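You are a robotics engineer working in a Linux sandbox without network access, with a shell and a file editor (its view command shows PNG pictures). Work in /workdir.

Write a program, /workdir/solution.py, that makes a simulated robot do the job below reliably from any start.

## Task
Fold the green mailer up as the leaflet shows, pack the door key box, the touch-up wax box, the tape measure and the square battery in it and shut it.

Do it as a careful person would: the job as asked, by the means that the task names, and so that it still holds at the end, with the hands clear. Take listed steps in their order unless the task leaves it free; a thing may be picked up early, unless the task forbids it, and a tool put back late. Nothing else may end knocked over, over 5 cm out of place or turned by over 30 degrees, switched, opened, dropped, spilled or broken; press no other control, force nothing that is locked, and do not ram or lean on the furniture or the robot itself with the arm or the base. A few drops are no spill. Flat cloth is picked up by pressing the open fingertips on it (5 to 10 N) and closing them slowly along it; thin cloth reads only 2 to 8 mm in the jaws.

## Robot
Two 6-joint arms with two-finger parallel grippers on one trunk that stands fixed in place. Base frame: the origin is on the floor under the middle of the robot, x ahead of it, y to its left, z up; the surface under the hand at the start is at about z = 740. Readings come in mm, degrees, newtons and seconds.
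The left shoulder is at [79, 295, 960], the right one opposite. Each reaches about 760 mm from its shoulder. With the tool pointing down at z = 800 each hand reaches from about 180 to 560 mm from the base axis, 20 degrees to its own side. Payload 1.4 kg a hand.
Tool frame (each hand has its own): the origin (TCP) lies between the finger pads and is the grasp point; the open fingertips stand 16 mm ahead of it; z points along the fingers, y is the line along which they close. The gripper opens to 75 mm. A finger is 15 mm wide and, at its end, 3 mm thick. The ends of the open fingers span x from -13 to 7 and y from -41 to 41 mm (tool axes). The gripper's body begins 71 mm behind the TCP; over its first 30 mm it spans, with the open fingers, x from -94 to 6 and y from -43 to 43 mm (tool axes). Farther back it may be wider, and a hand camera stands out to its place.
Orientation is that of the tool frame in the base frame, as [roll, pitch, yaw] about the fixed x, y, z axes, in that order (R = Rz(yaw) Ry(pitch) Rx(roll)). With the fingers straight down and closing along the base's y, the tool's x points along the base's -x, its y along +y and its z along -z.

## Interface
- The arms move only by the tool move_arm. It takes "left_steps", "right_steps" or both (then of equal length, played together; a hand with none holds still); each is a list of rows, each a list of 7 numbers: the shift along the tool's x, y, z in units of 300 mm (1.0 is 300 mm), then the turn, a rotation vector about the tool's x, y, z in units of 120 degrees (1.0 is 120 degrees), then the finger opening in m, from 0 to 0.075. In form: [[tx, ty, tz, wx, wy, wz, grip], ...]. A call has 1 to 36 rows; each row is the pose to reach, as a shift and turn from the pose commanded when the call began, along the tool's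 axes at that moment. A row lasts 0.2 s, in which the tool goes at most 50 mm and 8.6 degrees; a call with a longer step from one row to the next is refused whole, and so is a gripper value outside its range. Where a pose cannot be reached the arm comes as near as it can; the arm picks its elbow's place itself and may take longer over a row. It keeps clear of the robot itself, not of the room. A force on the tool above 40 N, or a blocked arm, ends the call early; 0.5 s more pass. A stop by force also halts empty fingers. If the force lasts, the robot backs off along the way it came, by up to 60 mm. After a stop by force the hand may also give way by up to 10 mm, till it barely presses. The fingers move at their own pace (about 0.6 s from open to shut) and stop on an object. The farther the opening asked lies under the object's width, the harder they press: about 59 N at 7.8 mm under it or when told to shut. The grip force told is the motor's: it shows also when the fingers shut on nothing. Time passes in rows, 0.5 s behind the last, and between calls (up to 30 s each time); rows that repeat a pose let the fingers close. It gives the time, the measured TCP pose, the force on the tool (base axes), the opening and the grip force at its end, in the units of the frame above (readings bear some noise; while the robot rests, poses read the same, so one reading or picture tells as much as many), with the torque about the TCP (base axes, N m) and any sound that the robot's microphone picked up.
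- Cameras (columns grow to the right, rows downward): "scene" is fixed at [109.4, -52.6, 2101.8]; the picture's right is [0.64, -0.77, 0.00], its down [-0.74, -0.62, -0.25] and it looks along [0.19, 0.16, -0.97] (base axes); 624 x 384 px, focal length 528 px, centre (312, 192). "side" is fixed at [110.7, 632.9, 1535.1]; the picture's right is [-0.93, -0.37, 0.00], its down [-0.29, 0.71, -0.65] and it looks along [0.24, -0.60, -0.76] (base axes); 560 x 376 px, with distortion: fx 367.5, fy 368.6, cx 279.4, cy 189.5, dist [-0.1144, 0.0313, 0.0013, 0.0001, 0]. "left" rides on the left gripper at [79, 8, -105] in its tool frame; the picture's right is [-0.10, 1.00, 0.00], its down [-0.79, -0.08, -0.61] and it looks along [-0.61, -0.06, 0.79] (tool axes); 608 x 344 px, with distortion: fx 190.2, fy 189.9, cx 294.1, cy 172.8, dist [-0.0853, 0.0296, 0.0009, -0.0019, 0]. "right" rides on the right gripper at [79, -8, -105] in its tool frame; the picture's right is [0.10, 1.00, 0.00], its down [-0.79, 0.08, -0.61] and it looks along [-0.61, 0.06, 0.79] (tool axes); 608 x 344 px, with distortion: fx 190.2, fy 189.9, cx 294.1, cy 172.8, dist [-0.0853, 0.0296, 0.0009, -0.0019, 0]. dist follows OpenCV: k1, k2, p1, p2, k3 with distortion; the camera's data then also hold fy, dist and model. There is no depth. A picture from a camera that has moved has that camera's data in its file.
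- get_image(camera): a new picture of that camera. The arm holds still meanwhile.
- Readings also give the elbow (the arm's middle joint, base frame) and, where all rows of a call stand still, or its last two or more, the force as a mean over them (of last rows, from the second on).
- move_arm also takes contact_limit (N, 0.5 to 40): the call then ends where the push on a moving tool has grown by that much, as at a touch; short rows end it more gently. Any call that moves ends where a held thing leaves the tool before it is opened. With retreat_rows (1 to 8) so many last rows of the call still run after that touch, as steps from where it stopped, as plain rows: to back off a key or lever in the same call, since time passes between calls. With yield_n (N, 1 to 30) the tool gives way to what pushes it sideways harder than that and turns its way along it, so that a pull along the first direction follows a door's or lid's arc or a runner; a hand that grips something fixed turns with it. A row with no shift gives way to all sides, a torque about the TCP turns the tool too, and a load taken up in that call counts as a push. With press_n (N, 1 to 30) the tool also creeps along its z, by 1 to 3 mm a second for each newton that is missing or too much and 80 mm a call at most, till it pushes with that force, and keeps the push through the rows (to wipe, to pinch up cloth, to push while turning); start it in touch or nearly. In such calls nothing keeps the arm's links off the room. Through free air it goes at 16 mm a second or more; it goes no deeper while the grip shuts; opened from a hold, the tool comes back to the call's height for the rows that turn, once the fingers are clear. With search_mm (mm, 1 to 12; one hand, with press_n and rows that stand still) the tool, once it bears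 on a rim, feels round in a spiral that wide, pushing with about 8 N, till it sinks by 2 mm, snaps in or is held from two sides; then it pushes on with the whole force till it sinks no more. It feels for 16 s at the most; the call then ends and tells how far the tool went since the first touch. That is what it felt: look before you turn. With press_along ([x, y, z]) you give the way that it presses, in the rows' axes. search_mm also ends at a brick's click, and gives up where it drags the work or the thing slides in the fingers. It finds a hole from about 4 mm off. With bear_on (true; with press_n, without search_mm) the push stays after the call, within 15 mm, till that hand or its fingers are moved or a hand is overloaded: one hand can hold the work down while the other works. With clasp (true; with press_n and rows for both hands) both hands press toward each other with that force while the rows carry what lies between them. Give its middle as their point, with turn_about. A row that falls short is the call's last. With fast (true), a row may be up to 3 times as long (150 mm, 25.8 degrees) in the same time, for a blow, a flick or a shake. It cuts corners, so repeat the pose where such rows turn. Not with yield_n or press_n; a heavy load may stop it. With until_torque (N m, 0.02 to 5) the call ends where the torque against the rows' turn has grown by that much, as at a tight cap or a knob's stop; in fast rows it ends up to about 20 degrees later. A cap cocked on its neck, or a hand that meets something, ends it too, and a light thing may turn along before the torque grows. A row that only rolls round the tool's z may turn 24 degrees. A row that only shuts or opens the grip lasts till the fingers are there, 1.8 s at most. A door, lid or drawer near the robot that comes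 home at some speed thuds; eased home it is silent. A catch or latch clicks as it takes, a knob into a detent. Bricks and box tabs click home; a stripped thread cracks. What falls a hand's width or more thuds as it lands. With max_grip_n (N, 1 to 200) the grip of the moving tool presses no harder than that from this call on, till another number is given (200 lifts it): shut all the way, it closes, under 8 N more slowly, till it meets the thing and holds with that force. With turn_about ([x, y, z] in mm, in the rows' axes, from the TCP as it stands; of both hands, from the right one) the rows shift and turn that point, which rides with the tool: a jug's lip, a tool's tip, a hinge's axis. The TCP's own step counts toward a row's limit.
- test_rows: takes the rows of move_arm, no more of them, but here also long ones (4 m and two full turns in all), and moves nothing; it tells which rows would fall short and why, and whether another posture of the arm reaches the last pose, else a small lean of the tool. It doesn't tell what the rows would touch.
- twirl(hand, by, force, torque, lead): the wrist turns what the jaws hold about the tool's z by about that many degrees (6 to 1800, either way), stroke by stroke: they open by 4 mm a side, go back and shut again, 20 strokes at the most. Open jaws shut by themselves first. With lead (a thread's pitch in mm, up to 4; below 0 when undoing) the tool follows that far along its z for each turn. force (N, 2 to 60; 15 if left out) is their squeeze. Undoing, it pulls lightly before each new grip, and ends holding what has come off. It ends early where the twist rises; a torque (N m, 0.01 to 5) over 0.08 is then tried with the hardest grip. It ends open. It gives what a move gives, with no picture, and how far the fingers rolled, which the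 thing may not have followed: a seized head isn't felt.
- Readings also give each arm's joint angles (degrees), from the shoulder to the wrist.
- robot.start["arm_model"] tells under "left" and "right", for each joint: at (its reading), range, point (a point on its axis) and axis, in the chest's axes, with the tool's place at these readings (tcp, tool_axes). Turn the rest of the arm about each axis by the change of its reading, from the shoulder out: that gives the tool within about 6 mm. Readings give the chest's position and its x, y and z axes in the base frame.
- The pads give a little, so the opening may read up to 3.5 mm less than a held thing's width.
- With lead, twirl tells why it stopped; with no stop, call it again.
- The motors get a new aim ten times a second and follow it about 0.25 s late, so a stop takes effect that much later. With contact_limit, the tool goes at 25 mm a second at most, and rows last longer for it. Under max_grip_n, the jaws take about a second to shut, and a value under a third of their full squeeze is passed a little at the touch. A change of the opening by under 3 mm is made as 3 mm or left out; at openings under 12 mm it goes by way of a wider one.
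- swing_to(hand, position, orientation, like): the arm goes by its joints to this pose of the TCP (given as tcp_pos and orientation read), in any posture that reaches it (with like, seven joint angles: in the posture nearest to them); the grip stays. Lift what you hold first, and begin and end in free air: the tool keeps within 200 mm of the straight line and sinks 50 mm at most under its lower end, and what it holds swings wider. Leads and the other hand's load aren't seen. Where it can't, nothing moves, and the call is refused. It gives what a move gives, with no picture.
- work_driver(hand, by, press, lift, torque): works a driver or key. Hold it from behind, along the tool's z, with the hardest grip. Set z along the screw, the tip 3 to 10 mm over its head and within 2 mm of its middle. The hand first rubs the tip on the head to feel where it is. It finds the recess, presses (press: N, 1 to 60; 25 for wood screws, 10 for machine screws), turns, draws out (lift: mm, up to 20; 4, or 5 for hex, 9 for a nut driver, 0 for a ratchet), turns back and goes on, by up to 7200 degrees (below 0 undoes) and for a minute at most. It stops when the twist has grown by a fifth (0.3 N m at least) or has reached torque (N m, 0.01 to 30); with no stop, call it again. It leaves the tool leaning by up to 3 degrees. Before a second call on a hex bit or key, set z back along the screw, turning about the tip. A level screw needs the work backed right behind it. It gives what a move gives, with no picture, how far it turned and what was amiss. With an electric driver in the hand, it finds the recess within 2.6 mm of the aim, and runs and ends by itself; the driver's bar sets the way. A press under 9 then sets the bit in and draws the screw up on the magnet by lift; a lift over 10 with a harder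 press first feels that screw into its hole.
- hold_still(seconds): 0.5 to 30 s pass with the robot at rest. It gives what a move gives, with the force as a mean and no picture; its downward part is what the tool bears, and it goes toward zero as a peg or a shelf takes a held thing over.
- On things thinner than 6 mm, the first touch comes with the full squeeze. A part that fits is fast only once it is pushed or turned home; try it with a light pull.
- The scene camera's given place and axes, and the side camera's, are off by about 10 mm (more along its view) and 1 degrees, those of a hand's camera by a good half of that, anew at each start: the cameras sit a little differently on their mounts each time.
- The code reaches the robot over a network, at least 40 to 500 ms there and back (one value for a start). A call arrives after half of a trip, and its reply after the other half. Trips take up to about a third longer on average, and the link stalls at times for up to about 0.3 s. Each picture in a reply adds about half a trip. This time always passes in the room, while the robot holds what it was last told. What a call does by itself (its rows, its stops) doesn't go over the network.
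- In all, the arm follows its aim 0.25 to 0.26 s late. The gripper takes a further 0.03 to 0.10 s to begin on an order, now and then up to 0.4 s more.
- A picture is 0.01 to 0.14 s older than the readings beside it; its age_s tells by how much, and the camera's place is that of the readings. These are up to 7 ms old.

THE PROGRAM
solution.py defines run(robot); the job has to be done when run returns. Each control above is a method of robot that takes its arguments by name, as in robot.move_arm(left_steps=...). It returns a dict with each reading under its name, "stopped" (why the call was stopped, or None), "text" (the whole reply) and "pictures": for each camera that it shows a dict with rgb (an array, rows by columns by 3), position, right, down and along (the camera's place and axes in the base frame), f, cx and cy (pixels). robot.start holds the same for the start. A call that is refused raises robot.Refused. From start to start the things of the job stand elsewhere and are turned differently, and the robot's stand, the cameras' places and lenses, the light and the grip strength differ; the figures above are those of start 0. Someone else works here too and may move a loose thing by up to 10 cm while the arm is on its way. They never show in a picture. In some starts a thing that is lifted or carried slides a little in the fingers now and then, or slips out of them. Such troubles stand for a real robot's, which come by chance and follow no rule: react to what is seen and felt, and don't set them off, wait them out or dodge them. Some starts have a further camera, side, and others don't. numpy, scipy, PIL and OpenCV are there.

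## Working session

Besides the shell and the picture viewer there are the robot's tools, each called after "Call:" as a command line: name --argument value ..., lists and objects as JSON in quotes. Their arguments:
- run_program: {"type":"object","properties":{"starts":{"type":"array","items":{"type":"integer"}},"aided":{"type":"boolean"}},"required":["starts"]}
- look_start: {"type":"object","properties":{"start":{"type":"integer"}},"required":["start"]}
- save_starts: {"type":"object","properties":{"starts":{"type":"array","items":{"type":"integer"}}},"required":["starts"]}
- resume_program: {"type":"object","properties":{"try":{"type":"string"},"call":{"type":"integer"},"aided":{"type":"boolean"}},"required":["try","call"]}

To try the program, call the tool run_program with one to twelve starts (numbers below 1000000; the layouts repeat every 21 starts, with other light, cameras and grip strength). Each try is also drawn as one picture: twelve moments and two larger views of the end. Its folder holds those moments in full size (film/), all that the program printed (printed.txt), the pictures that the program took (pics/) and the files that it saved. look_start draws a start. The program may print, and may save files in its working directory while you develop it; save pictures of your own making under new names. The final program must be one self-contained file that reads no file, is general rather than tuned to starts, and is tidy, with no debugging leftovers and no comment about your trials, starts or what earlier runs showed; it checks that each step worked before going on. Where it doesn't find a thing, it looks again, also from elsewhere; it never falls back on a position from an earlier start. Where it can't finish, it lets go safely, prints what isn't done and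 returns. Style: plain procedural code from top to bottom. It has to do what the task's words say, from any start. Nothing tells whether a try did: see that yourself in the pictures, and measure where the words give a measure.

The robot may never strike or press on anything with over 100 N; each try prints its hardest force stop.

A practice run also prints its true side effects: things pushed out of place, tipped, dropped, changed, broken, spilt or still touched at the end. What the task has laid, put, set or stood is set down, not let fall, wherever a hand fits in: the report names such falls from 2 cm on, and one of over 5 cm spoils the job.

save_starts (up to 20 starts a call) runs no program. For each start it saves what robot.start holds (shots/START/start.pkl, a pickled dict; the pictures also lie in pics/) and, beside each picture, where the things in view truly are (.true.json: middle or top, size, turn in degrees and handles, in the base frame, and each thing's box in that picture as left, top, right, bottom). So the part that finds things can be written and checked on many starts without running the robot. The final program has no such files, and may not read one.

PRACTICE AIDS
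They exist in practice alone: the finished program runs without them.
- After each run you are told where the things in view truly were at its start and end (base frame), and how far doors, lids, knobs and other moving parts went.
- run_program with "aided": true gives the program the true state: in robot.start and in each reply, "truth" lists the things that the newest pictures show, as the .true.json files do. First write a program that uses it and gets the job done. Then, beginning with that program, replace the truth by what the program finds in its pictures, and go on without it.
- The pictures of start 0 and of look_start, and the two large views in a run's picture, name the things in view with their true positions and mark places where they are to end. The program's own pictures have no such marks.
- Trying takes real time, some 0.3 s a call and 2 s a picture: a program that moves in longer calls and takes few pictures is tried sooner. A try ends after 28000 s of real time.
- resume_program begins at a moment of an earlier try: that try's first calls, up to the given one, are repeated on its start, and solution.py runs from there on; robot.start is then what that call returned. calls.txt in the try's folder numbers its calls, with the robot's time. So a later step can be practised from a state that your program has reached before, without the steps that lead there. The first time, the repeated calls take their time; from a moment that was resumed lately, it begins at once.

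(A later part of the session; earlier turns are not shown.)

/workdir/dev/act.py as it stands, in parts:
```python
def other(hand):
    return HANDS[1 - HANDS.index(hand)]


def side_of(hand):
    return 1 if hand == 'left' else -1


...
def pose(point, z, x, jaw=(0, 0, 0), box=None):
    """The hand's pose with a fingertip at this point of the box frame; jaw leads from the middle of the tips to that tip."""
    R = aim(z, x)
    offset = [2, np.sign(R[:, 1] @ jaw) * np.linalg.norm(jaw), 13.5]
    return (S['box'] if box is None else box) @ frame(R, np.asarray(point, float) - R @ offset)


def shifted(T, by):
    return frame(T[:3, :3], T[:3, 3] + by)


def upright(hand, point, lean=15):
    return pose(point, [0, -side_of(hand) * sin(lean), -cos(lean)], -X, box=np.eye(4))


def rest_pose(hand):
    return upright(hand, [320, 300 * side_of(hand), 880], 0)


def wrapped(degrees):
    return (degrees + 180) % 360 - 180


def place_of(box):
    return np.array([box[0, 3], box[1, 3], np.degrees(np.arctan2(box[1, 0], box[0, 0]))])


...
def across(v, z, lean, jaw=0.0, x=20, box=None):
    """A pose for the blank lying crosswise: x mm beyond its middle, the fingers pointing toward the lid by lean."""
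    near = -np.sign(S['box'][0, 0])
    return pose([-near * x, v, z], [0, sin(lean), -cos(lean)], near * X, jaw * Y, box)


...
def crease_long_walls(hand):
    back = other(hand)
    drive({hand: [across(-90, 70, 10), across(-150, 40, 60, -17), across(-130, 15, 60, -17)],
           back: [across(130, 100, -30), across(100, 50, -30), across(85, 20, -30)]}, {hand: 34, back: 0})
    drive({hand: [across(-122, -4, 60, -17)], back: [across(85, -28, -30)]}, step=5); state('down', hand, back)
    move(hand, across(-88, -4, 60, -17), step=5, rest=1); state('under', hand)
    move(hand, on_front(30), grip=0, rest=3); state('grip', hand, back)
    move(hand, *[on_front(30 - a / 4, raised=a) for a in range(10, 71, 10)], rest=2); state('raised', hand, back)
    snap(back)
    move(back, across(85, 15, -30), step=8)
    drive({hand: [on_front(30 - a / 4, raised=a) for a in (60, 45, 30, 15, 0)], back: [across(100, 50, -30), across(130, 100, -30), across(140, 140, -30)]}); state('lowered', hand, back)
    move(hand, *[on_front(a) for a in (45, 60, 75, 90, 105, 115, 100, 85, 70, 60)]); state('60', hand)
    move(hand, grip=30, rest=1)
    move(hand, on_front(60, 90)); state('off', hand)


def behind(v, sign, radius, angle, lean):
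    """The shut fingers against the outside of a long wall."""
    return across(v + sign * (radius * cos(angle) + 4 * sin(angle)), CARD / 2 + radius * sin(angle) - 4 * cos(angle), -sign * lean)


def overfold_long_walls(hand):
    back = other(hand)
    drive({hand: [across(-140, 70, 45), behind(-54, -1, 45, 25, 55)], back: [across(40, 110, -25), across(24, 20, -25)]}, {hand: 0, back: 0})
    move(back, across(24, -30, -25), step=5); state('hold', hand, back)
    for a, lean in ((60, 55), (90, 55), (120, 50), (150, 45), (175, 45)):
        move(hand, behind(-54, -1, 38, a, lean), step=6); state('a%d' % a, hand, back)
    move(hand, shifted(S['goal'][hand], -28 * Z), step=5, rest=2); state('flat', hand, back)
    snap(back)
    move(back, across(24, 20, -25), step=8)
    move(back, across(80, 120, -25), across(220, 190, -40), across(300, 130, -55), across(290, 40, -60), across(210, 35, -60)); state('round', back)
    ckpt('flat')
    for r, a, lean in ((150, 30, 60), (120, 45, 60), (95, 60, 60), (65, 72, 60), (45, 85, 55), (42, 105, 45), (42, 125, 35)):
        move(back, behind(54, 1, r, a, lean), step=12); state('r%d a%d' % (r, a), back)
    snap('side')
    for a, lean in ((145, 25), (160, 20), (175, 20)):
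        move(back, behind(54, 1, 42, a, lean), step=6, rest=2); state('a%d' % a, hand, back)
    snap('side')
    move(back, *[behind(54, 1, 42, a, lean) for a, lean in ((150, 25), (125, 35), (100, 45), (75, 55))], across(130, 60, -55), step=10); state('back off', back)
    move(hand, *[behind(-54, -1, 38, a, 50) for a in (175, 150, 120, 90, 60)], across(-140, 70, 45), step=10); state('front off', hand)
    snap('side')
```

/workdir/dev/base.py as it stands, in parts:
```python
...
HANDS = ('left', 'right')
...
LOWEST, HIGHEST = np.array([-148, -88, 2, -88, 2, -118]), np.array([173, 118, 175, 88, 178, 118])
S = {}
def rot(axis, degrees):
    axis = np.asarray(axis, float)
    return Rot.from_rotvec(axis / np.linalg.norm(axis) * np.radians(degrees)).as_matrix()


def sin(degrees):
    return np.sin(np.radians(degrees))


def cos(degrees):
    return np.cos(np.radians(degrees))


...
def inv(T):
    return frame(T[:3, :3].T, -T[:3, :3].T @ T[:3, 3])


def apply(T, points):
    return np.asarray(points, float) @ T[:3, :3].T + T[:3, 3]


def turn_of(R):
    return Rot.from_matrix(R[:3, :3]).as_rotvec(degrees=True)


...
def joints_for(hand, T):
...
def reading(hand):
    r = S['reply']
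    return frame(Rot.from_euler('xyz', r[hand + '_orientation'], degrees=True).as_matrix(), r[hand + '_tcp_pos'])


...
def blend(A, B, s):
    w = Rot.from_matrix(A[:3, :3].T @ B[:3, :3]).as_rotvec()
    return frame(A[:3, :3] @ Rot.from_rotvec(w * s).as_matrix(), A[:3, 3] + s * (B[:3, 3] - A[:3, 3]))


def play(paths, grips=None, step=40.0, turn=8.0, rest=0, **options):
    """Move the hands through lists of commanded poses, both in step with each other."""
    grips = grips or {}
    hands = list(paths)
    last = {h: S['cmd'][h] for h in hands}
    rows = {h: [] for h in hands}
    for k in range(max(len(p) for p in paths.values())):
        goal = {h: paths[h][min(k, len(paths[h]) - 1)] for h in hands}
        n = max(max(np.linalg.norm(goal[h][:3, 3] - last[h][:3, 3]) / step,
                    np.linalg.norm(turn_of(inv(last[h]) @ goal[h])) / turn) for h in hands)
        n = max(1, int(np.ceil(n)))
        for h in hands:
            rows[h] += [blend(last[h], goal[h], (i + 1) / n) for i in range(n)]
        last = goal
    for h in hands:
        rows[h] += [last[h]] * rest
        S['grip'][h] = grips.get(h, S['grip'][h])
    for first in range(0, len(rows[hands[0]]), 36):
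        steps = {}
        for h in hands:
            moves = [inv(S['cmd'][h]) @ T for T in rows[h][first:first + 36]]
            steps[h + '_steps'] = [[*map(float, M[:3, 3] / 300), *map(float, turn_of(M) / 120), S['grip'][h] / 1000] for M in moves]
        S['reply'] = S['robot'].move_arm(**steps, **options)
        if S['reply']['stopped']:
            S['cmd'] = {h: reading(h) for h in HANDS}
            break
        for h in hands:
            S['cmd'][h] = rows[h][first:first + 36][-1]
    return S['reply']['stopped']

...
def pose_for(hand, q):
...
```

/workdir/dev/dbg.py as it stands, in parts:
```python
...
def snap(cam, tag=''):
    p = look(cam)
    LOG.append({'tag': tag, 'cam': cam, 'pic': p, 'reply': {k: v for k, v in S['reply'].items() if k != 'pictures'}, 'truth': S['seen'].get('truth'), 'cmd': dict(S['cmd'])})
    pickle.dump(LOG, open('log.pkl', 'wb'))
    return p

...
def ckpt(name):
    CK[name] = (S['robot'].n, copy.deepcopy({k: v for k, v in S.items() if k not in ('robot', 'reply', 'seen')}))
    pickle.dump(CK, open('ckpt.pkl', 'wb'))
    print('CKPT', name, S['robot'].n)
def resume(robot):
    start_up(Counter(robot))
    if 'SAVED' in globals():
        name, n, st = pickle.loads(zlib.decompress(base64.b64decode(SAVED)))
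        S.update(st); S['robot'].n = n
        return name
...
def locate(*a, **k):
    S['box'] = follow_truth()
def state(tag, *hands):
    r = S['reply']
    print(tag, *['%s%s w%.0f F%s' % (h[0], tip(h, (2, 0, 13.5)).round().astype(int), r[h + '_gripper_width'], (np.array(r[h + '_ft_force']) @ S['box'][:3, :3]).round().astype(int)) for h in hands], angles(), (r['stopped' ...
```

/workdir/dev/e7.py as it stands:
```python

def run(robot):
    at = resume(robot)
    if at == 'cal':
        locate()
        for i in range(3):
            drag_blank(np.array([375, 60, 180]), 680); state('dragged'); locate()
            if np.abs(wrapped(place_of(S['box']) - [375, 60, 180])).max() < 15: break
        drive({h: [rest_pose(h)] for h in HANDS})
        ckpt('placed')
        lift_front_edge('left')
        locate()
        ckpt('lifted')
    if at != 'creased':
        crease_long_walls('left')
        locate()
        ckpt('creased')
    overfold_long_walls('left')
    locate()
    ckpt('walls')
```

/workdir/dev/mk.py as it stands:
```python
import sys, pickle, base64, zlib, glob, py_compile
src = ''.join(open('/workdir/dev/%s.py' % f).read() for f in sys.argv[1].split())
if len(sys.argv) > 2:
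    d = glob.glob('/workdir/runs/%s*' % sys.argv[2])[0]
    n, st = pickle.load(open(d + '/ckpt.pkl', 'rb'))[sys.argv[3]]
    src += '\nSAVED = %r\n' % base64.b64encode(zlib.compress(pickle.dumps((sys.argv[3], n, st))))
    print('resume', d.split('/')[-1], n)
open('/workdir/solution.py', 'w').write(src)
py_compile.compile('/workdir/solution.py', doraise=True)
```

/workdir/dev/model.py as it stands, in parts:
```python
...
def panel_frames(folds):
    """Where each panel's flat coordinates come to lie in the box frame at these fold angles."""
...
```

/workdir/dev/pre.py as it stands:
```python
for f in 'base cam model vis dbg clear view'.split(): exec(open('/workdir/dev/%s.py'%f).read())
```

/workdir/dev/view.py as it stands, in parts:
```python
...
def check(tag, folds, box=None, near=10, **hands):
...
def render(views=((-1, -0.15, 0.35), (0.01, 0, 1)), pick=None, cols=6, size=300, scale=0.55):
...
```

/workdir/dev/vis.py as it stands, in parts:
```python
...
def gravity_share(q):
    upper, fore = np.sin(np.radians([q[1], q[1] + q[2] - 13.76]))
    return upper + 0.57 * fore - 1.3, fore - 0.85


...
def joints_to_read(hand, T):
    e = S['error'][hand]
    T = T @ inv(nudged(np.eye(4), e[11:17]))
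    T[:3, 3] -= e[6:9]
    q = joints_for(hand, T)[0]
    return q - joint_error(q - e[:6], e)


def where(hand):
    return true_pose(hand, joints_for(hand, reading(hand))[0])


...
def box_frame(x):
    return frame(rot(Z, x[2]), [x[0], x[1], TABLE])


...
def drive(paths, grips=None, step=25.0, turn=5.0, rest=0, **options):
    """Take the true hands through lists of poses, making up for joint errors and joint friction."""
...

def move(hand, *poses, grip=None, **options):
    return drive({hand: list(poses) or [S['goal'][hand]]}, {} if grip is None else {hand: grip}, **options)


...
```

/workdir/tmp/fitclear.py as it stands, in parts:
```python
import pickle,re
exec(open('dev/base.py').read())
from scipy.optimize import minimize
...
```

```bash
cd /workdir; head -22 runs/022_start11/printed.txt | cut -c1-220
python3 - <<'E'
s=open('/workdir/dev/act.py').read()
s=s.replace('''def upright(''','''def pressing(hand, T, force):
    """The pose to ask for so that the fingertips, held up at the pose T, push with this force."""
    q = joints_for(hand, T)[0]
    levers = np.array([apply(pose_for(hand, q + e), TIP) - apply(pose_for(hand, q - e), TIP) for e in np.eye(6)]) / 2
    return pose_for(hand, q + np.degrees(np.degrees(levers @ force) / 1000 / STIFFNESS))


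def upright(''',1)
s='''

TIP = np.array([2, 0, 13.5])
STIFFNESS = np.array([80, 80, 80, 10, 10, 10])
'''+s
open('/workdir/dev/act.py','w').write(s)
E
sed -i "s/dbg clear view/dbg act clear view/" dev/pre.py
cat > tmp/p2.py <<'E'
exec(open('/workdir/dev/pre.py').read())
def holder(s,u=40,lean=35,z=38):
    return pose([-s*u,-54,z],[s*sin(lean),0,-cos(lean)],s*X)
def leaning(p,s,out,near):
    return pose(p,[-s*np.tan(np.radians(out)),np.tan(np.radians(near)),-1],-s*X)
def on_ear(s,e,a,out,near,r=36,z=25):
    # e=-1 front, +1 back
    return leaning([s*(85+r*cos(a)+6*sin(a)), e*(54-r*sin(a)+6*cos(a)), z],s,out,near)
for xc in (400,440):
  S['box']=box_frame([xc,0,-90]); print('----',xc); SHOTS.clear()
  W={'front':88,'back':84}
  for a,o,n in ((-15,30,10),(45,30,5),(90,30,0),(130,25,-8),(165,25,-12)):
    check('f%d'%a,{**W,'right front ear':max(a,0)},left=(holder(1),3),right=(on_ear(1,-1,a,o,n),0),near=8)
  for a,o,n in ((-20,45,-5),(0,45,0),(45,45,10),(90,35,20),(130,30,28),(165,25,32)):
    check('b%d'%a,{**W,'right front ear':85,'right back ear':max(a,0)},left=(holder(1),3),right=(on_ear(1,1,a,o,n),0),near=8)
render(views=((-1,0,0.3),),cols=6)
E
python3 tmp/p2.py
```

```text
pressed l[ 19 -51   4] w0 F[ 2 -2  8] r[ 19 171   1] w0 F[0 0 5] box(469,137,1;179,0)  
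lag [array([12.7, -8. ,  2.3]), array([ 1.2,  0.2, -0.7])] [[6.4, 2.2, 4.1], [4.2, 2.8, 1.3]] [375.  60. 180.]
dragged box(398,72,1;177,0)  
pressed l[ -1 -50   4] w0 F[2 0 8] r[-20 169   1] w0 F[-1  1  6] box(398,72,1;177,0)  
lag [array([ 8.5, -4.6,  2.1]), array([ 1. ,  0.7, -0.5])] [[7.5, 1.5, 3.9], [5.6, 1.8, 1.4]] [375.  60. 180.]
dragged box(381,64,1;177,0)  
CKPT placed 30
press l[-28 -80   2] w74 F[ 6 -3 22] box(381,64,0;177,0)  
shut l[-28 -81   2] w65 F[-1 -3 21] box(381,66,0;177,0)  
rolled l[-33 -68   4] w0 F[ 0  1 11] box(383,74,1;177,0) FW=5  
off l[-27 -80  41] w75 F[ 0  0 -4] box(382,69,1;177,0) FW=5  
CKPT lifted 37
down l[ -22 -116   19] w33 F[ 1 -3  5] r[-20  75   0] w0 F[ 4  7 13] box(383,80,1;178,0) FW=5  
under l[-23 -83  19] w33 F[-5 -6  0] box(383,81,4;178,4) BW=4 FW=8  
grip l[-23 -81  21] w2 F[-1  1 -3] r[-20  74   0] w0 F[ 6  6 13] box(384,81,6;178,6) BW=6 FW=22  
raised l[-22   7 127] w2 F[ 8 -5 -4] r[-20  70   2] w0 F[ 5  6 11] box(381,45,58;180,75) BW=69 FW=9 lid=6  
lowered l[-20 -81  25] w2 F[5 2 4] r[-19 140 137] w0 F[ 0 -1 -3] box(379,80,8;178,8) BW=30 FW=20  
60 l[-19 -74  31] w2 F[0 0 2] box(378,80,9;177,8) BW=29 FW=53  
off l[-21 -99  79] w30 F[ 0  0 -3] box(377,79,1;176,0) BW=29 FW=49  
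CKPT creased 48
hold l[-18 -98  15] w0 F[-1  0  1] r[-24  14   1] w0 F[ 5  8 13] box(379,88,0;177,0) BW=29 FW=49  
a60 l[-18 -81  26] w0 F[-5 -5 -4] r[-24  14   1] w0 F[ 6  8 12] box(379,88,0;177,0) BW=29 FW=62  
---- 400
f-15 | L m1 slab130, f+~front 0, f+~LFE 0, f-~front 1, f-~LFE 2, R m15 slab103, pair 112(cam)
f45 | L m1 slab130, f+~front 0, f+~LFE 0, f-~front 1, f-~LFE 2, R m16 slab146, f+~RFE 0, f-~RFE 0, pair 109(cam)
f90 | L m1 slab130, f+~front 0, f+~LFE 0, f-~front 1, f-~LFE 2, R m12 slab166, f+~RFE 0, f-~RFE 0, pair 86(cam)
f130 | L m1 slab130, f+~front 0, f+~LFE 0, f-~front 1, f-~LFE 2, R m7 slab169, f+~RFE 1, f-~RFE 0, pair 53(cam)
f165 | L m1 slab130, f+~front 0, f+~LFE 0, f-~front 1, f-~LFE 2, R m4 slab157, f+~RFE 5, f-~RFE 2, pair 39(cam)
b-20 | L m1 slab130, f+~front 0, f+~LFE 0, f-~front 1, f-~LFE 2, R m23 slab257, f+~table 7, f-~RBE 7, pair 184(cam)
b0 | L m1 slab130, f+~front 0, f+~LFE 0, f-~front 1, f-~LFE 2, R m24 slab244, f+~RBE 0, f-~RBE 0, pair 175(cam)
b45 | L m1 slab130, f+~front 0, f+~LFE 0, f-~front 1, f-~LFE 2, R m22 slab199, f+~RBE 0, f-~RBE 0, f-~table 7, pair 150(cam)
b90 | L m1 slab130, f+~front 0, f+~LFE 0, f-~front 1, f-~LFE 2, R m14 slab153, f+~RBE 0, f-~RBE 0, pair 96(cam)
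b130 | L m1 slab130, f+~front 0, f+~LFE 0, f-~front 1, f-~LFE 2, R m9 slab132, f+~RBE 1, f-~RFE 6, f-~RBE 3, pair 59(cam)
b165 | L m1 slab130, f+~front 0, f+~LFE 0, f-~front 1, f-~LFE 2, R m7 slab134, f+~RBE 4, f-~RBE 7, pair 36(cam)
---- 440
f-15 | L m4 slab170, f+~front 0, f+~LFE 0, f-~front 1, f-~LFE 2, R m16 slab143, pair 112(cam)
f45 | L m4 slab170, f+~front 0, f+~LFE 0, f-~front 1, f-~LFE 2, R m17 slab186, f+~RFE 0, f-~RFE 0, pair 109(cam)
f90 | L m4 slab170, f+~front 0, f+~LFE 0, f-~front 1, f-~LFE 2, R m14 slab206, f+~RFE 0, f-~RFE 0, pair 86(cam)
f130 | L m4 slab170, f+~front 0, f+~LFE 0, f-~front 1, f-~LFE 2, R m9 slab209, f+~RFE 1, f-~RFE 0, pair 53(cam)
f165 | L m4 slab170, f+~front 0, f+~LFE 0, f-~front 1, f-~LFE 2, R m6 slab197, f+~RFE 5, f-~RFE 2, w15~RW 8, pair 39(cam)
b-20 | L m4 slab170, f+~front 0, f+~LFE 0, f-~front 1, f-~LFE 2, R m24 slab280, f+~table 7, f-~RBE 7, pair 184(cam)
b0 | L m4 slab170, f+~front 0, f+~LFE 0, f-~front 1, f-~LFE 2, R m24 slab275, f+~RBE 0, f-~RBE 0, pair 175(cam)
b45 | L m4 slab170, f+~front 0, f+~LFE 0, f-~front 1, f-~LFE 2, R m23 slab238, f+~RBE 0, f-~RBE 0, f-~table 7, pair 150(cam)
b90 | L m4 slab170, f+~front 0, f+~LFE 0, f-~front 1, f-~LFE 2, R m16 slab191, f+~RBE 0, f-~RBE 0, pair 96(cam)
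b130 | L m4 slab170, f+~front 0, f+~LFE 0, f-~front 1, f-~LFE 2, R m11 slab168, f+~RBE 1, f-~RFE 6, f-~RBE 3, pair 59(cam)
b165 | L m4 slab170, f+~front 0, f+~LFE 0, f-~front 1, f-~LFE 2, R m9 slab170, f+~RBE 4, f-~RBE 7, pair 36(cam)
```

```bash
cd /workdir; cat > tmp/p2.py <<'E'
exec(open('/workdir/dev/pre.py').read())
def holder(s,u=35,lean=30,z=36):
    return pose([-s*u,-54,z],[s*sin(lean),0,-cos(lean)],-s*X)
def leaning(p,s,out,near,tw):
    return pose(p,[-s*np.tan(np.radians(out)),np.tan(np.radians(near)),-1],[-s*cos(tw),-sin(tw),0])
def on_ear(s,e,a,out,near,tw,r=36,z=27):
    # e=-1 front, +1 back
    return leaning([s*(85+r*cos(a)+6*sin(a)), e*(54-r*sin(a)+6*cos(a)), z],s,out,near,tw)
for xc in (420,):
  S['box']=box_frame([xc,0,-90]); print('----',xc); SHOTS.clear()
  W={'front':88,'back':82}
  for a,o,n,t in ((-20,30,10,20),(45,30,5,20),(90,30,0,15),(125,25,-5,15),(155,25,-10,15)):
    check('f%d'%a,{**W,'right front ear':max(a,0)},left=(holder(1),3),right=(on_ear(1,-1,a,o,n,t),0),near=12)
  for a,o,n,t in ((-25,42,-10,0),(0,42,-5,0),(45,42,5,0),(90,38,20,10),(125,32,28,10),(155,28,32,10)):
    check('b%d'%a,{**W,'right front ear':75,'right back ear':max(a,0)},left=(holder(1),3),right=(on_ear(1,1,a,o,n,t),0),near=12)
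render(views=((-1,0,0.3),),cols=6)
E
python3 tmp/p2.py
```

```text
---- 420
f-20 | L m63 slab151, f+~front 1, f-~front 0, R m37 slab114, f+~RFE 6, f-~RFE 10, pair 85(cam)
f45 | L m63 slab151, f+~front 1, f-~front 0, R m39 slab164, f+~RFE 0, f-~RFE 2, pair 81(cam)
f90 | L m63 slab151, f+~front 1, f-~front 0, R m30 slab192, f+~RFE 0, f-~RFE 0, pair 58(cam)
f125 | L m63 slab151, f+~front 1, f-~front 0, R m25 slab195, f+~RFE 0, f-~RFE 0, pair 25(cam)
f155 | L m63 slab151, f+~front 1, f-~front 0, R m23 slab190, f+~RFE 2, f-~RFE 0, w15~RW 12, pair 12(cam)
b-25 | L m63 slab151, f+~front 1, f-~front 0, R m23 slab282, f-~RBE 10, pair 147(cam)
b0 | L m63 slab151, f+~front 1, f-~front 0, R m24 slab265, f+~RBE 0, f-~RBE 0, pair 137(cam)
b45 | L m63 slab151, f+~front 1, f-~front 0, R m22 slab232, f+~RBE 0, f-~RBE 0, pair 113(cam)
b90 | L m63 slab151, f+~front 1, f-~front 0, R m27 slab181, f+~RBE 0, f-~RBE 0, pair 72(cam)
b125 | L m63 slab151, f+~front 1, f-~front 0, R m21 slab157, f+~RBE 2, f-~RFE 8, f-~RBE 4, pair 30(cam)
b155 | L m63 slab151, f+~front 1, f-~front 0, R m18 slab154, f+~RBE 5, f-~RBE 7, body~RFE 12, pair 3(cam)
```

View /workdir/tmp/m.png

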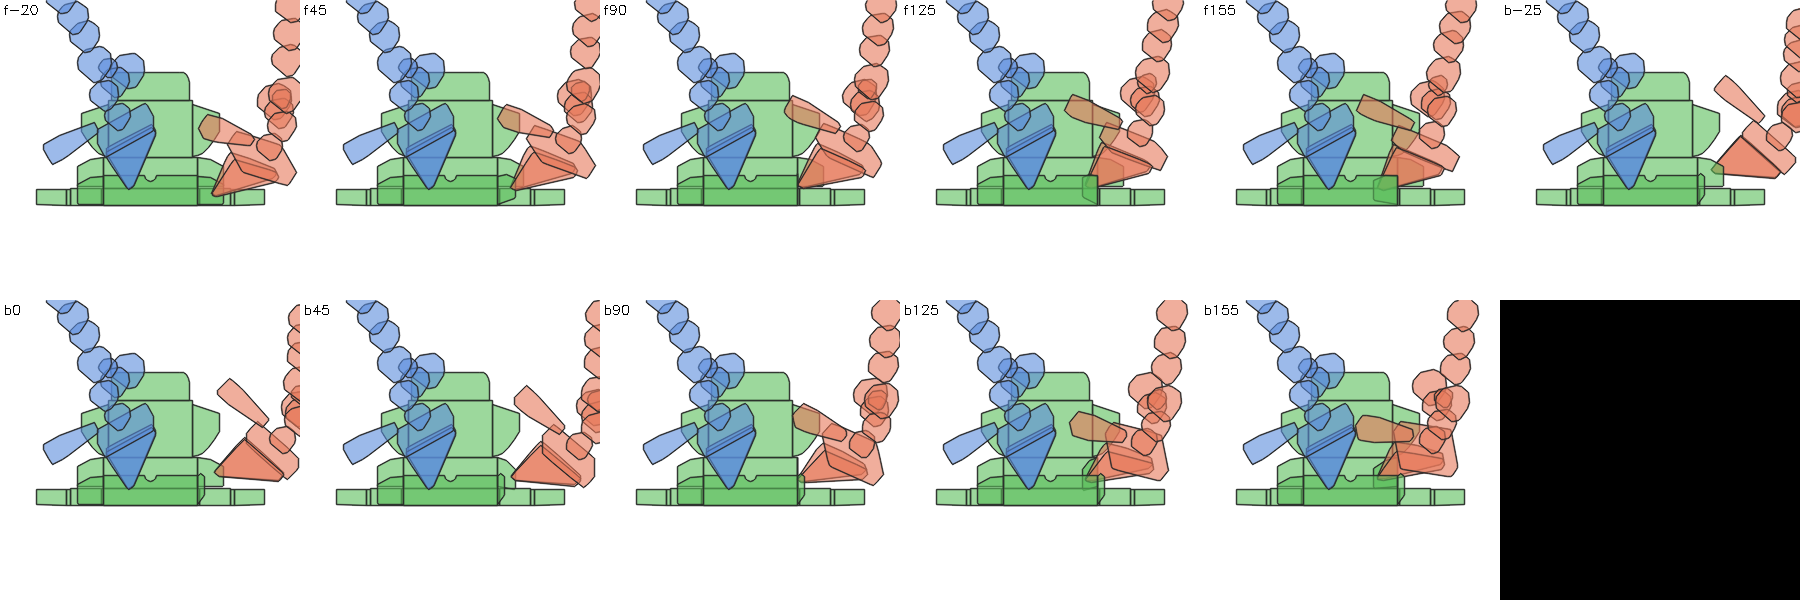

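```bash
cd /workdir; python3 - <<'E'
s=open('dev/act.py').read()
i=s.index('def overfold_long_walls(')
s=s[:i]+'''def in_box(vector):
    return S['box'][:3, :3] @ vector


def overfold_long_walls(hand):
    back = other(hand)
    drive({hand: [across(-140, 70, 45), behind(-54, -1, 45, 25, 55)], back: [across(40, 110, -25), across(24, 18, -25)]}, {hand: 0, back: 0})
    move(back, across(24, 1, -25), pressing(back, across(24, 0, -25), -14 * Z), step=5); state('hold', hand, back)
    front = [pressing(hand, behind(-54, -1, 42, a, lean), in_box(force)) for a, lean, force in
             ((60, 55, (0, 1, 0)), (90, 55, (0, 4, -1)), (115, 50, (0, 4.5, -4)), (138, 50, (0, 3, -7.5)))]
    move(hand, *front, step=6, rest=3); state('flat', hand, back)
    move(back, across(24, 1, -25), across(24, 20, -25), step=8)
    move(back, across(80, 120, -25), across(220, 190, -40), across(300, 130, -55), across(290, 40, -60), across(210, 35, -60)); state('round', hand, back)
    move(back, *[behind(54, 1, r, a, lean) for r, a, lean in ((150, 28, 60), (120, 42, 60), (95, 55, 60), (65, 68, 60), (45, 80, 55))], step=12); state('80', back)
    rear = [pressing(back, behind(54, 1, 42, a, lean), in_box(force)) for a, lean, force in
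            ((90, 50, (0, -3, -1)), (115, 40, (0, -4.5, -4)), (140, 25, (0, -4, -7)))]
    move(back, *rear, step=6, rest=3); state('pressed', hand, back)
    S['reply'] = S['robot'].hold_still(seconds=30); state('held', hand, back)
    move(back, *rear[::-1], behind(54, 1, 45, 70, 55), across(130, 60, -55), step=10); state('back off', back)
    move(hand, *front[::-1], across(-140, 70, 45), step=10); state('front off', hand)


def over_front(hand, u, z, lean, x=None):
    """The hand astride the front wall, leaning along it toward its own side, with the camera on that side."""
    s = -side_of(hand)
    return pose([s * u, -54, z], [-s * sin(lean), 0, -cos(lean)], s * X if x is None else x)


def turn_box(hand, goal):
    """Take the box by its front wall and slide it round to the goal."""
    start = place_of(S['box'])
    move(hand, across(130, 260, -20), over_front(hand, 30, 280, 0), over_front(hand, 30, 80, 0), grip=50)
    move(hand, over_front(hand, 30, 34, 0), step=10)
    move(hand, grip=0, rest=3); state('taken', hand)
    held = inv(S['box']) @ S['goal'][hand]
    boxes = [box_frame(start + s * np.r_[goal[:2] - start[:2], wrapped(goal[2] - start[2])]) for s in np.linspace(0, 1, 7)]
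    move(hand, *[shifted(box @ held, 2 * Z) for box in boxes], step=12, turn=3.5, rest=1)
    S['box'] = boxes[-1]; state('turned', hand)
    move(hand, grip=50, rest=1)
    move(hand, over_front(hand, 30, 100, 0))


def take_front(hand):
    above = over_front(hand, 50, 38, 38)
    move(hand, shifted(above, 70 * Z), shifted(above, 30 * Z), grip=44)
    move(hand, above, step=10)
    move(hand, grip=0, rest=3)
    move(hand, pressing(hand, above, -10 * Z), step=6); state('front held', hand)


def release_front(hand):
    above = over_front(hand, 50, 38, 38)
    move(hand, above, step=8)
    move(hand, grip=44, rest=1)
    move(hand, shifted(above, 70 * Z))


def on_ear(hand, end, angle, out, near, twist, radius=36, z=27):
    s = -side_of(hand)
    point = [s * (85 + radius * cos(angle) + 6 * sin(angle)), end * (54 - radius * sin(angle) + 6 * cos(angle)), z]
    return pose(point, [-s * sin(out) / cos(out), sin(near) / cos(near), -1], [-s * cos(twist), -sin(twist), 0])


def fold_ears(hand):
    s = -side_of(hand)
    for end, course in ((1, ((-30, 42, -10, 0), (0, 42, -5, 0), (45, 42, 5, 0), (90, 38, 20, 10), (125, 32, 28, 10), (155, 28, 32, 10))),
                        (-1, ((-25, 30, 10, 20), (0, 30, 10, 20), (45, 30, 5, 20), (90, 30, 0, 15), (125, 25, -5, 15), (155, 25, -10, 15)))):
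        angles = np.arange(course[0][0], 156, 15)
        path = [on_ear(hand, end, a, *[np.interp(a, np.array(course)[:, 0], column) for column in np.array(course).T[1:]]) for a in np.r_[angles, 155]]
        push = [in_box([-s * sin(a), -end * cos(a), 0]) * max(a, 0) / 60 for a in np.r_[angles, 155]]
        move(hand, shifted(path[0], in_box([s * 70, -end * 0, 50])), shifted(path[0], in_box([s * 40, 0, 10])), path[0], grip=0); state('at ear', hand)
        move(hand, *[pressing(hand, T, F) for T, F in zip(path, push)], step=8, rest=10); state('ear %d' % end, hand, other(hand))
        snap(other(hand))
        move(hand, *path[:-7:-1], shifted(path[-7], in_box([s * 70, 0, 20])), step=15); state('let go', hand)
'''
s=s.replace('''    drive({hand: [across(-122, -4, 60, -17)], back: [across(85, -28, -30)]}, step=5)''','''    drive({hand: [across(-124, 5, 60, -17), across(-122, -4, 60, -17)], back: [across(85, 1, -30), pressing(back, across(85, 0, -30), -14 * Z)]}, step=5)''')
s=s.replace("    move(back, across(85, 15, -30), step=8)","    move(back, across(85, 1, -30), across(85, 15, -30), step=8)")
s=s.replace("    snap(back)\n","")
open('dev/act.py','w').write(s)
open('dev/e7.py','w').write('''
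def run(robot):
    at = resume(robot)
    steps = ['lifted', 'creased', 'walls', 'turned', 'ears1', 'ears2']
    for name in steps[steps.index(at) + 1:]:
        locate()
        if name == 'creased': crease_long_walls('left')
        if name == 'walls': overfold_long_walls('left')
        if name == 'turned':
            move('left', rest_pose('left'))
            turn_box('right', np.array([420, 0, -90]))
        if name == 'ears1':
            take_front('right'); locate(); fold_ears('left'); release_front('right')
        if name == 'ears2':
            move('right', upright('right', [380, -250, 850], 30))
            take_front('left'); locate(); fold_ears('right')
        ckpt(name)
''')
E
python3 dev/mk.py "base cam model vis dbg act e7" 022 lifted
```

```text
resume 022_start11 37
```

Call:
resume_program --try "022_start11" --call 37 --aided true

```text
start 11: the program ran to its end; ended at 315 s after 55 calls; force stops 0; side effects: welcome box front is still touched; picture: runs/023_start11/film.png
truly, at the start (base frame, mm): green mailer middle [469.0, 137.0, 741.0], turned 179.0 degrees; door key box middle [395.0, 387.0, 748.0], turned 0.0 degrees; green mailer inside top [469.0, 133.0, 743.0], turned 179.0 degrees; touch-up wax box middle [521.0, 399.0, 748.0], turned 165.0 degrees; tape measure middle [532.0, -152.0, 748.0], turned 99.0 degrees; square battery middle [340.0, -327.0, 748.0], turned -6.0 degrees; green mailer right front ear middle [362.0, 221.0, 741.0], turned to -0.0 degrees (shut 90.0, open 0.0); green mailer right inner wall middle [287.0, 140.0, 741.0], turned to 0.0 degrees (shut 90.0, open 0.0); green mailer right wall top middle [319.0, 140.0, 741.0], turned to 0.0 degrees (shut 90.0, open 0.0); green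 mailer right outer wall middle [351.0, 139.0, 741.0], turned to 0.0 degrees (shut 90.0, open 0.0); green mailer front wall middle [471.0, 219.0, 741.0], turned to -0.0 degrees (shut 90.0, open 0.0); green mailer right back ear middle [358.0, 57.0, 741.0], turned to 0.0 degrees (shut 90.0, open 0.0); green mailer back wall middle [467.0, 53.0, 741.0], turned to 0.0 degrees (shut 90.0, open 0.0); green mailer left front ear middle [579.0, 216.0, 741.0], turned to -0.0 degrees (shut 90.0, open 0.0); green mailer right lid wing middle [367.0, -26.0, 742.0], turned to -0.0 degrees (shut 90.0, open 0.0); green mailer left outer wall middle [586.0, 134.0, 741.0], turned to -0.0 degrees (shut 90.0, open 0.0)
truly, at the end (base frame, mm): green mailer middle [425.0, -7.0, 742.0], turned -91.0 degrees; door key box middle [395.0, 387.0, 748.0], turned 0.0 degrees; green mailer inside top [429.0, -7.0, 743.0], turned -91.0 degrees; touch-up wax box middle [521.0, 399.0, 748.0], turned 165.0 degrees; tape measure middle [533.0, -154.0, 748.0], turned 103.0 degrees; square battery middle [340.0, -327.0, 748.0], turned -6.0 degrees; green mailer left front ear middle [395.0, 76.0, 770.0], turned to 94.5 degrees (shut 90.0, open 0.0); green mailer right inner wall middle [423.0, -189.0, 742.0], turned to -0.0 degrees (shut 90.0, open 0.0); green mailer front wall middle [370.0, -7.0, 770.0], turned to 88.8 degrees (shut 90.0, open 0.0); green mailer right wall top middle [423.0, -157.0, 742.0], turned to -0.0 degrees (shut 90.0, open 0.0); green mailer right outer wall middle [423.0, -125.0, 742.0], turned to 0.4 degrees (shut 90.0, open 0.0); green mailer right front ear middle [393.0, -92.0, 770.0], turned to 89.2 degrees (shut 90.0, open 0.0); green mailer left outer wall middle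 [426.0, 110.0, 742.0], turned to 0.1 degrees (shut 90.0, open 0.0); green mailer left back ear middle [471.0, 79.0, 777.0], turned to 84.9 degrees (shut 90.0, open 0.0); green mailer right back ear middle [469.0, -93.0, 777.0], turned to 89.2 degrees (shut 90.0, open 0.0); green mailer left wall top middle [426.0, 143.0, 742.0], turned to 1.0 degrees (shut 90.0, open 0.0)
truly, parts that move: green mailer right front ear turns from 90 (shut) to 0 (open) degrees: -0 at the start, -5.4 to 157.4 on the way, 89.2 at the end; green mailer right inner wall turns from 90 (shut) to 0 (open) degrees: 0 at the start, 0 to 0 on the way, -0 at the end; green mailer right wall top turns from 90 (shut) to 0 (open) degrees: 0 at the start, 0 to 0 on the way, -0 at the end; green mailer right outer wall turns from 90 (shut) to 0 (open) degrees: 0 at the start, 0 to 0.6 on the way, 0.4 at the end; green mailer front wall turns from 90 (shut) to 0 (open) degrees: -0 at the start, -0 to 138.6 on the way, 88.8 at the end; green mailer right back ear turns from 90 (shut) to 0 (open) degrees: 0 at the start, -1 to 157.2 on the way, 89.2 at the end; green mailer back wall turns from 90 (shut) to 0 (open) degrees: 0 at the start, -0.1 to 140.2 on the way, 63.2 at the end; green mailer left front ear turns from 90 (shut) to 0 (open) degrees: -0 at the start, -5.4 to 167.1 on the way, 94.5 at the end
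9 FW=53  
flat l[-15 -35  24] w0 F[ 1 -8  8] r[-18  27  -1] w0 F[ 0  1 17] box(375,72,0;176,0) BW=29 FW=136 LFE=-3 RFE=-3  
round l[-16 -27  23] w0 F[ 1 -2  7] r[-14 210  32] w0 F[-5  2 -3] box(374,63,0;175,0) BW=29 FW=137 LFE=-3 RFE=-3  
80 r[-21  75  41] w0 F[5 7 3] box(375,65,0;177,0) BW=76 FW=138 LFE=-5 RFE=-5 TF=-2  
pressed l[-15 -29  22] w0 F[ 1 -4  7] r[-19  31  27] w0 F[ 5 10  8] box(375,65,0;177,0) BW=138 FW=138 LBE=-4 LFE=-5 RFE=-5 TF=-2  
held l[-15 -29  22] w0 F[ 1 -4  8] r[-19  31  26] w0 F[3 7 7] box(375,65,0;177,0) BW=140 FW=139 LBE=-8 LFE=-5 RFE=-5 TF=-2 lid=-2  
back off r[-20 131  56] w0 F[-4 -2 -4] box(375,64,0;177,0) BW=82 FW=138 LBE=-1 LFE=-5 RFE=-5 TF=-2  
front off l[ -18 -139   69] w0 F[ 1  0 -3] box(374,48,0;175,0) BW=80 FW=82 LBE=-1 LFE=-1 RBE=-1 TF=-2  
CKPT walls 57
taken r[ 28 -55  38] w2 F[ 4  5 -2] box(375,47,3;174,2) BW=78 FW=87 LFE=-1 RBE=-1 RFE=-1  
turned r[ 30 -49  33] w2 F[-6  4 -1] box(421,-2,1;-91,0) BW=75 FW=89 LFE=-1 RBE=-1 RFE=-1  
CKPT turned 64
front held r[ 51 -55  36] w3 F[-1  1 12] box(423,-3,1;-90,0) BW=74 FW=92 LFE=-1 RBE=-1 RFE=-1  
at ear l[-113   75   27] w0 F[0 0 2] box(423,-3,1;-90,0) BW=74 FW=92 LBE=-1 RFE=-1  
ear 1 l[-53  45  34] w0 F[-2 -3  1] r[ 53 -61  36] w3 F[ 2  1 14] box(419,-8,0;-91,0) BW=67 FW=93 LBE=151 LFE=-1 LWT=1 RFE=-1  
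let go l[-171   20   43] w0 F[ 1 -3  0] box(419,-8,0;-91,0) FW=93 LBE=85 LFE=-1 LWT=1 RFE=-1  
at ear l[-115  -78   27] w0 F[-2 -3  4] box(419,-8,0;-91,0) FW=93 LBE=85 LFE=-1 LWT=1 RBE=-1 RFE=-1  
ear -1 l[-53 -45  28] w0 F[-3 -4  1] r[ 53 -62  36] w3 F[ 2  0 13] box(419,-8,0;-91,0) BW=68 FW=93 LBE=85 LFE=167 LWT=1 RFE=-1  
let go l[-167  -22   43] w0 F[ 0  5 -2] box(419,-8,0;-91,0) FW=93 LBE=85 LFE=111 LWT=1 RBE=-1 RFE=-1  
CKPT ears1 79
front held l[-53 -51  38] w3 F[-1 -3 12] box(425,-7,1;-90,0) BW=69 FW=89 LBE=85 LFE=95 LWT=1  
at ear r[112  75  28] w0 F[ 1 -1  2] box(425,-7,1;-90,0) FW=89 LBE=85 LFE=95 LWT=1 RBE=-1  
ear 1 r[54 43 31] w0 F[ 3 -4  1] l[-54 -54  38] w3 F[ 1 -2 13] box(425,-7,1;-91,0) BW=62 FW=89 LBE=85 LFE=95 RBE=157  
let go r[172  25  48] w0 F[-1 -5  3] box(425,-7,1;-91,0) FW=89 LBE=85 LFE=95 RBE=89 RFE=-1  
at ear r[116 -79  26] w0 F[1 0 3] box(425,-7,1;-91,0) FW=89 LBE=85 LFE=95 LWT=1 RBE=89 RFE=-1  
ear -1 r[ 52 -44  28] w0 F[ 2 -5  3] l[-54 -54  38] w3 F[-1 -2 13] box(425,-7,1;-91,0) BW=63 FW=89 LBE=85 LFE=94 LWT=1 RBE=89 RFE=157  
let go r[169 -21  43] w0 F[-1  1 -4] box(425,-7,1;-91,0) FW=89 LBE=85 LFE=94 LWT=1 RBE=89 RFE=89  
CKPT ears2 92
```

```bash
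cd /workdir
python3 - <<'E'
s=open('dev/base.py').read()
s=s.replace('''    rows = {h: [] for h in hands}
    for k in range(max(len(p) for p in paths.values())):
        goal = {h: paths[h][min(k, len(paths[h]) - 1)] for h in hands}
        n = max(max(np.linalg.norm(goal[h][:3, 3] - last[h][:3, 3]) / step,
                    np.linalg.norm(turn_of(inv(last[h]) @ goal[h])) / turn) for h in hands)
        n = max(1, int(np.ceil(n)))
        for h in hands:
            rows[h] += [blend(last[h], goal[h], (i + 1) / n) for i in range(n)]
        last = goal
    for h in hands:
        rows[h] += [last[h]] * rest
        S['grip'][h] = grips.get(h, S['grip'][h])
''','''    rows, openings = in_rows(S['cmd'], paths, grips, step, turn)
    for h in hands:
        rows[h] += rows[h][-1:] * rest
        openings[h] += openings[h][-1:] * rest
''')
s=s.replace('''    grips = grips or {}
    hands = list(paths)
    last = {h: S['cmd'][h] for h in hands}
''','''    hands = list(paths)
''')
s=s.replace('''S['grip'][h] / 1000] for M in moves]''','''float(w) / 1000]
                                   for M, w in zip(moves, openings[h][first:])]
            S['grip'][h] = openings[h][first:first + 36][-1]''')
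s=s.replace('''def play(''','''def in_rows(last, paths, grips, step, turn):
    """Cut the hands' paths into short rows. A grip is one opening, or one for each pose."""
    rows, openings = {h: [] for h in paths}, {h: [] for h in paths}
    for k in range(max(map(len, paths.values()))):
        goal = {h: path[min(k, len(path) - 1)] for h, path in paths.items()}
        n = max(max(np.linalg.norm(goal[h][:3, 3] - last[h][:3, 3]) / step,
                    np.linalg.norm(turn_of(inv(last[h]) @ goal[h])) / turn) for h in paths)
        n = max(1, int(np.ceil(n)))
        for h in paths:
            grip = np.ravel((grips or {}).get(h, S['grip'][h]))
            rows[h] += [blend(last[h], goal[h], (i + 1) / n) for i in range(n)]
            openings[h] += list(np.linspace(*grip[np.clip([k - 1, k], 0, len(grip) - 1)], n + 1)[1:])
        last = goal
    return rows, openings


def play(''')
open('dev/base.py','w').write(s)
s=open('dev/vis.py').read()
i=s.index('    hands = list(paths)\n    last = {h: S[\'goal\']'); j=s.index('def move(')
s=s[:i]+'''    rows, openings = in_rows(S['goal'], paths, grips, step, turn)
    for h, poses in rows.items():
        joints = joints_for(h, reading(h))[0]
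        lead = joints_for(h, S['cmd'][h])[0] - joints
        for i, T in enumerate(poses):
            q = joints_to_read(h, T)
            friction = np.array([0.3, np.clip(1.15 + 0.9 * gravity_share(q)[0], 0.8, 1.4), 0.65, 0.68, 0.7, 0.76])
            moving = np.abs(q - joints) > 0.08
            lead = np.where(moving, friction * np.sign(q - joints), np.clip(lead, -friction, friction))
            joints = np.where(moving, q, joints)
            poses[i] = pose_for(h, np.clip(joints + lead, LOWEST + 1, HIGHEST - 1))
    stopped = play(rows, openings, step=48.0, turn=8.4, rest=rest, **options)
    S['goal'].update({h: where(h) for h in HANDS} if stopped else {h: path[-1] for h, path in paths.items()})
    return stopped


'''+s[j:]
open('dev/vis.py','w').write(s)
s=open('dev/act.py').read()
s+='''

def from_side(hand, u, v, z, lean, near=0, jaw=0.0):
    """A pose at the box's end on the hand's own side; with jaw, the point is the inner fingertip."""
    s = -side_of(hand)
    R = rot(Y, s * lean) @ rot(X, near)
    return pose([s * u, v, z], R @ -Z, R @ -Y, R @ X * -s * jaw)


def on_inner_wall(hand, outer, roll, lean, near, opening, radius=40):
    """The inner fingertip against the side flap, with its outer wall and its roll at these angles."""
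    F = panel_frames({'right outer': outer, 'right top': roll / 2, 'right inner': roll / 2})['right inner']
    u, _, z = apply(F, [153.2 + radius, 0, -2 * cos(roll / 2)])
    return from_side(hand, u, -10, z, lean, near, opening / 2)


ROLL = np.array([(8, 0, 60, 0, 0), (30, 15, 60, 0, 0), (50, 30, 60, 5, 0), (65, 45, 60, 10, 40), (80, 60, 58, 15, 66), (90, 80, 52, 20, 72),
                 (92, 100, 42, 25, 64), (92, 120, 30, 25, 54), (92, 140, 18, 25, 42), (92, 160, 8, 25, 28), (91, 180, 0, 25, 10)])


def roll_side_wall(hand):
    holder = other(hand)
    above = over_front(holder, 50, 38, 38)
    drive({holder: [above, shifted(above, 30 * Z)], hand: [from_side(hand, 240, -10, 60, 55), from_side(hand, 240, -10, 25, 60)]}, {hand: 0}, step=15); state('lifted', hand, holder)
    move(hand, from_side(hand, 235, -10, 6, 60), from_side(hand, 190, -10, 6, 60), step=10); state('under', hand)
    drive({holder: [above, pressing(holder, above, -12 * Z)], hand: [on_inner_wall(hand, *ROLL[0]), on_inner_wall(hand, *ROLL[1])]}, step=8); state('down', hand, holder)
    for a, b in zip(ROLL[1:], ROLL[2:]):
        move(hand, on_inner_wall(hand, *a), on_inner_wall(hand, *b), grip=[a[4], b[4]], step=6, turn=3); state('%d %d' % tuple(b[:2]), hand)
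        if b[1] in (100, 160): snap(holder); snap(hand)
    move(hand, grip=0, rest=5); state('pinched', hand); snap(holder); snap(hand)
    move(hand, grip=40, rest=5); state('open', hand)
    move(hand, shifted(S['goal'][hand], 80 * Z)); state('up', hand); snap(hand)
'''
open('dev/act.py','w').write(s)
s=open('dev/e7.py').read()
s=s.replace("'ears2']","'ears2', 'pushed', 'side1']").replace("        ckpt(name)","""        if name == 'pushed':
            h = 'right'
            def wait(t): S['reply'] = S['robot'].hold_still(seconds=t); state('wait%d' % t)
            move(h, from_side(h, 200, 0, 50, 55), from_side(h, 190, 100, 40, 60), from_side(h, 70, 100, 40, 60)); state('behind', h)
            for t in (1, 30):
                move(h, from_side(h, 70, 54, 40, 60), step=6); state('push', h); wait(t)
                move(h, from_side(h, 70, 100, 40, 60), step=6); state('off', h); wait(5); wait(20)
            move(h, from_side(h, 190, 100, 40, 60), from_side(h, 220, 0, 60, 55))
        if name == 'side1': roll_side_wall('right')
        ckpt(name)""")
open('dev/e7.py','w').write(s)
E
cat > tmp/p3.py <<'E'
exec(open('/workdir/dev/pre.py').read())
S['box']=box_frame([420,0,-90])
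W={'front':88,'back':80,'right front ear':90,'left front ear':90,'right back ear':90,'left back ear':90}
L=(over_front('left',50,38,38),3)
check('behind',{**W,'back':63},left=L,right=(from_side('right',70,100,40,60),0))
check('push',{**W,'back':92},left=L,right=(from_side('right',70,62,40,60),0))
for r in ROLL:
    check('%d %d'%tuple(r[:2]),{**W,'right outer':min(r[0],90),'right top':r[1]/2,'right inner':r[1]/2},left=L,right=(on_inner_wall('right',*r),r[4]),near=8)
render(views=((-1,0,0.05),),cols=6,pick=range(1,13))
E
python3 tmp/p3.py | sed 's/L m.*R m/R m/'
```

```text
behind | R m17 slab253, f+~RW 0, f-~RW 8, body~RW 0, pair 182(f+)
push | R m29 slab215, f+~back 2, f+~lid 8, f+~RBE 4, f+~RW 3, f-~back 2, f-~RBE 3, body~RW 5, pair 154(f+)
8 0 | R m29 slab143, f+~RI 0, f-~RI 0, pair 241(f+)
30 15 | R m28 slab143, f+~RI 0, f-~RI 2, pair 211(f+)
50 30 | R m28 slab135, f+~RI 0, f-~RI 2, pair 167(f+)
65 45 | R m31 slab123, f+~RI 0, f-~RT 8, f-~RI 8, pair 130(f+)
80 60 | R m38 slab112, f+~RI 0, f-~RO 5, pair 101(f+)
90 80 | R m45 slab104, f+~RI 0, f-~RFE 1, f-~RO 0, pair 92(f+)
92 100 | R m43 slab96, f+~RI 0, f-~RFE 1, f-~RO 0, pair 88(f+)
92 120 | R m48 slab96, f+~RI 0, f-~RFE 4, f-~RO 1, pair 86(f+)
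92 140 | R m53 slab96, f+~RI 0, f-~RFE 6, f-~RO 3, pair 83(body)
92 160 | R m59 slab96, f+~RI 0, f-~RFE 6, f-~RO 3, pair 72(body)
91 180 | R m63 slab96, f+~RFE 4, f+~RO 7, f+~RT 2, f+~RI 0, f-~RFE 3, f-~RO 0, f-~RT 1, f-~RI 7, pair 63(body)
```

View /workdir/tmp/m.png

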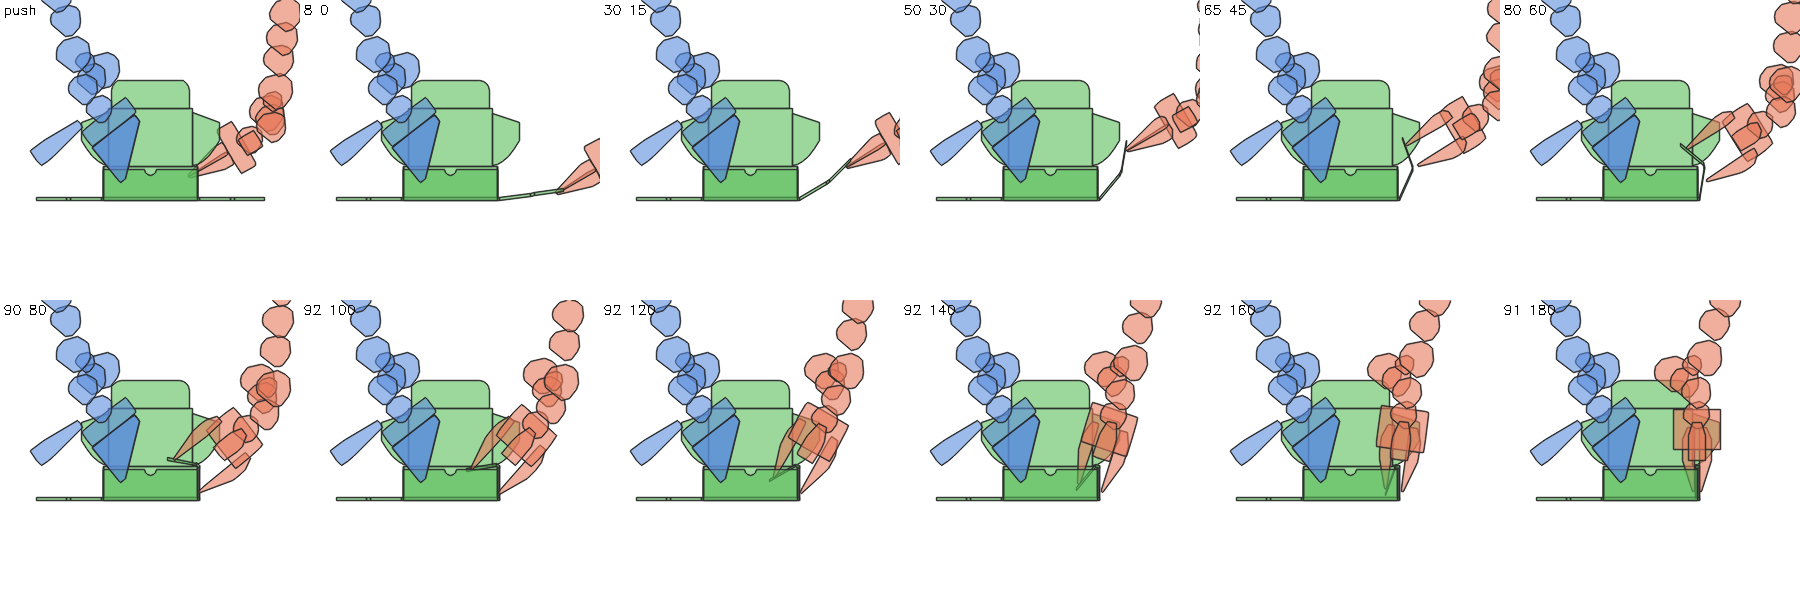

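```bash
cd /workdir; sed -i 's/from_side(h, 70, 100, 40, 60)/from_side(h, 75, 95, 35, 70)/g; s/from_side(h, 70, 54, 40, 60)/from_side(h, 75, 56, 35, 70)/; s/from_side(h, 190, 100, 40, 60)/from_side(h, 190, 95, 35, 70)/g' dev/e7.py; python3 dev/mk.py "base cam model vis dbg act e7" 023 ears2
```

```text
resume 023_start11 92
```

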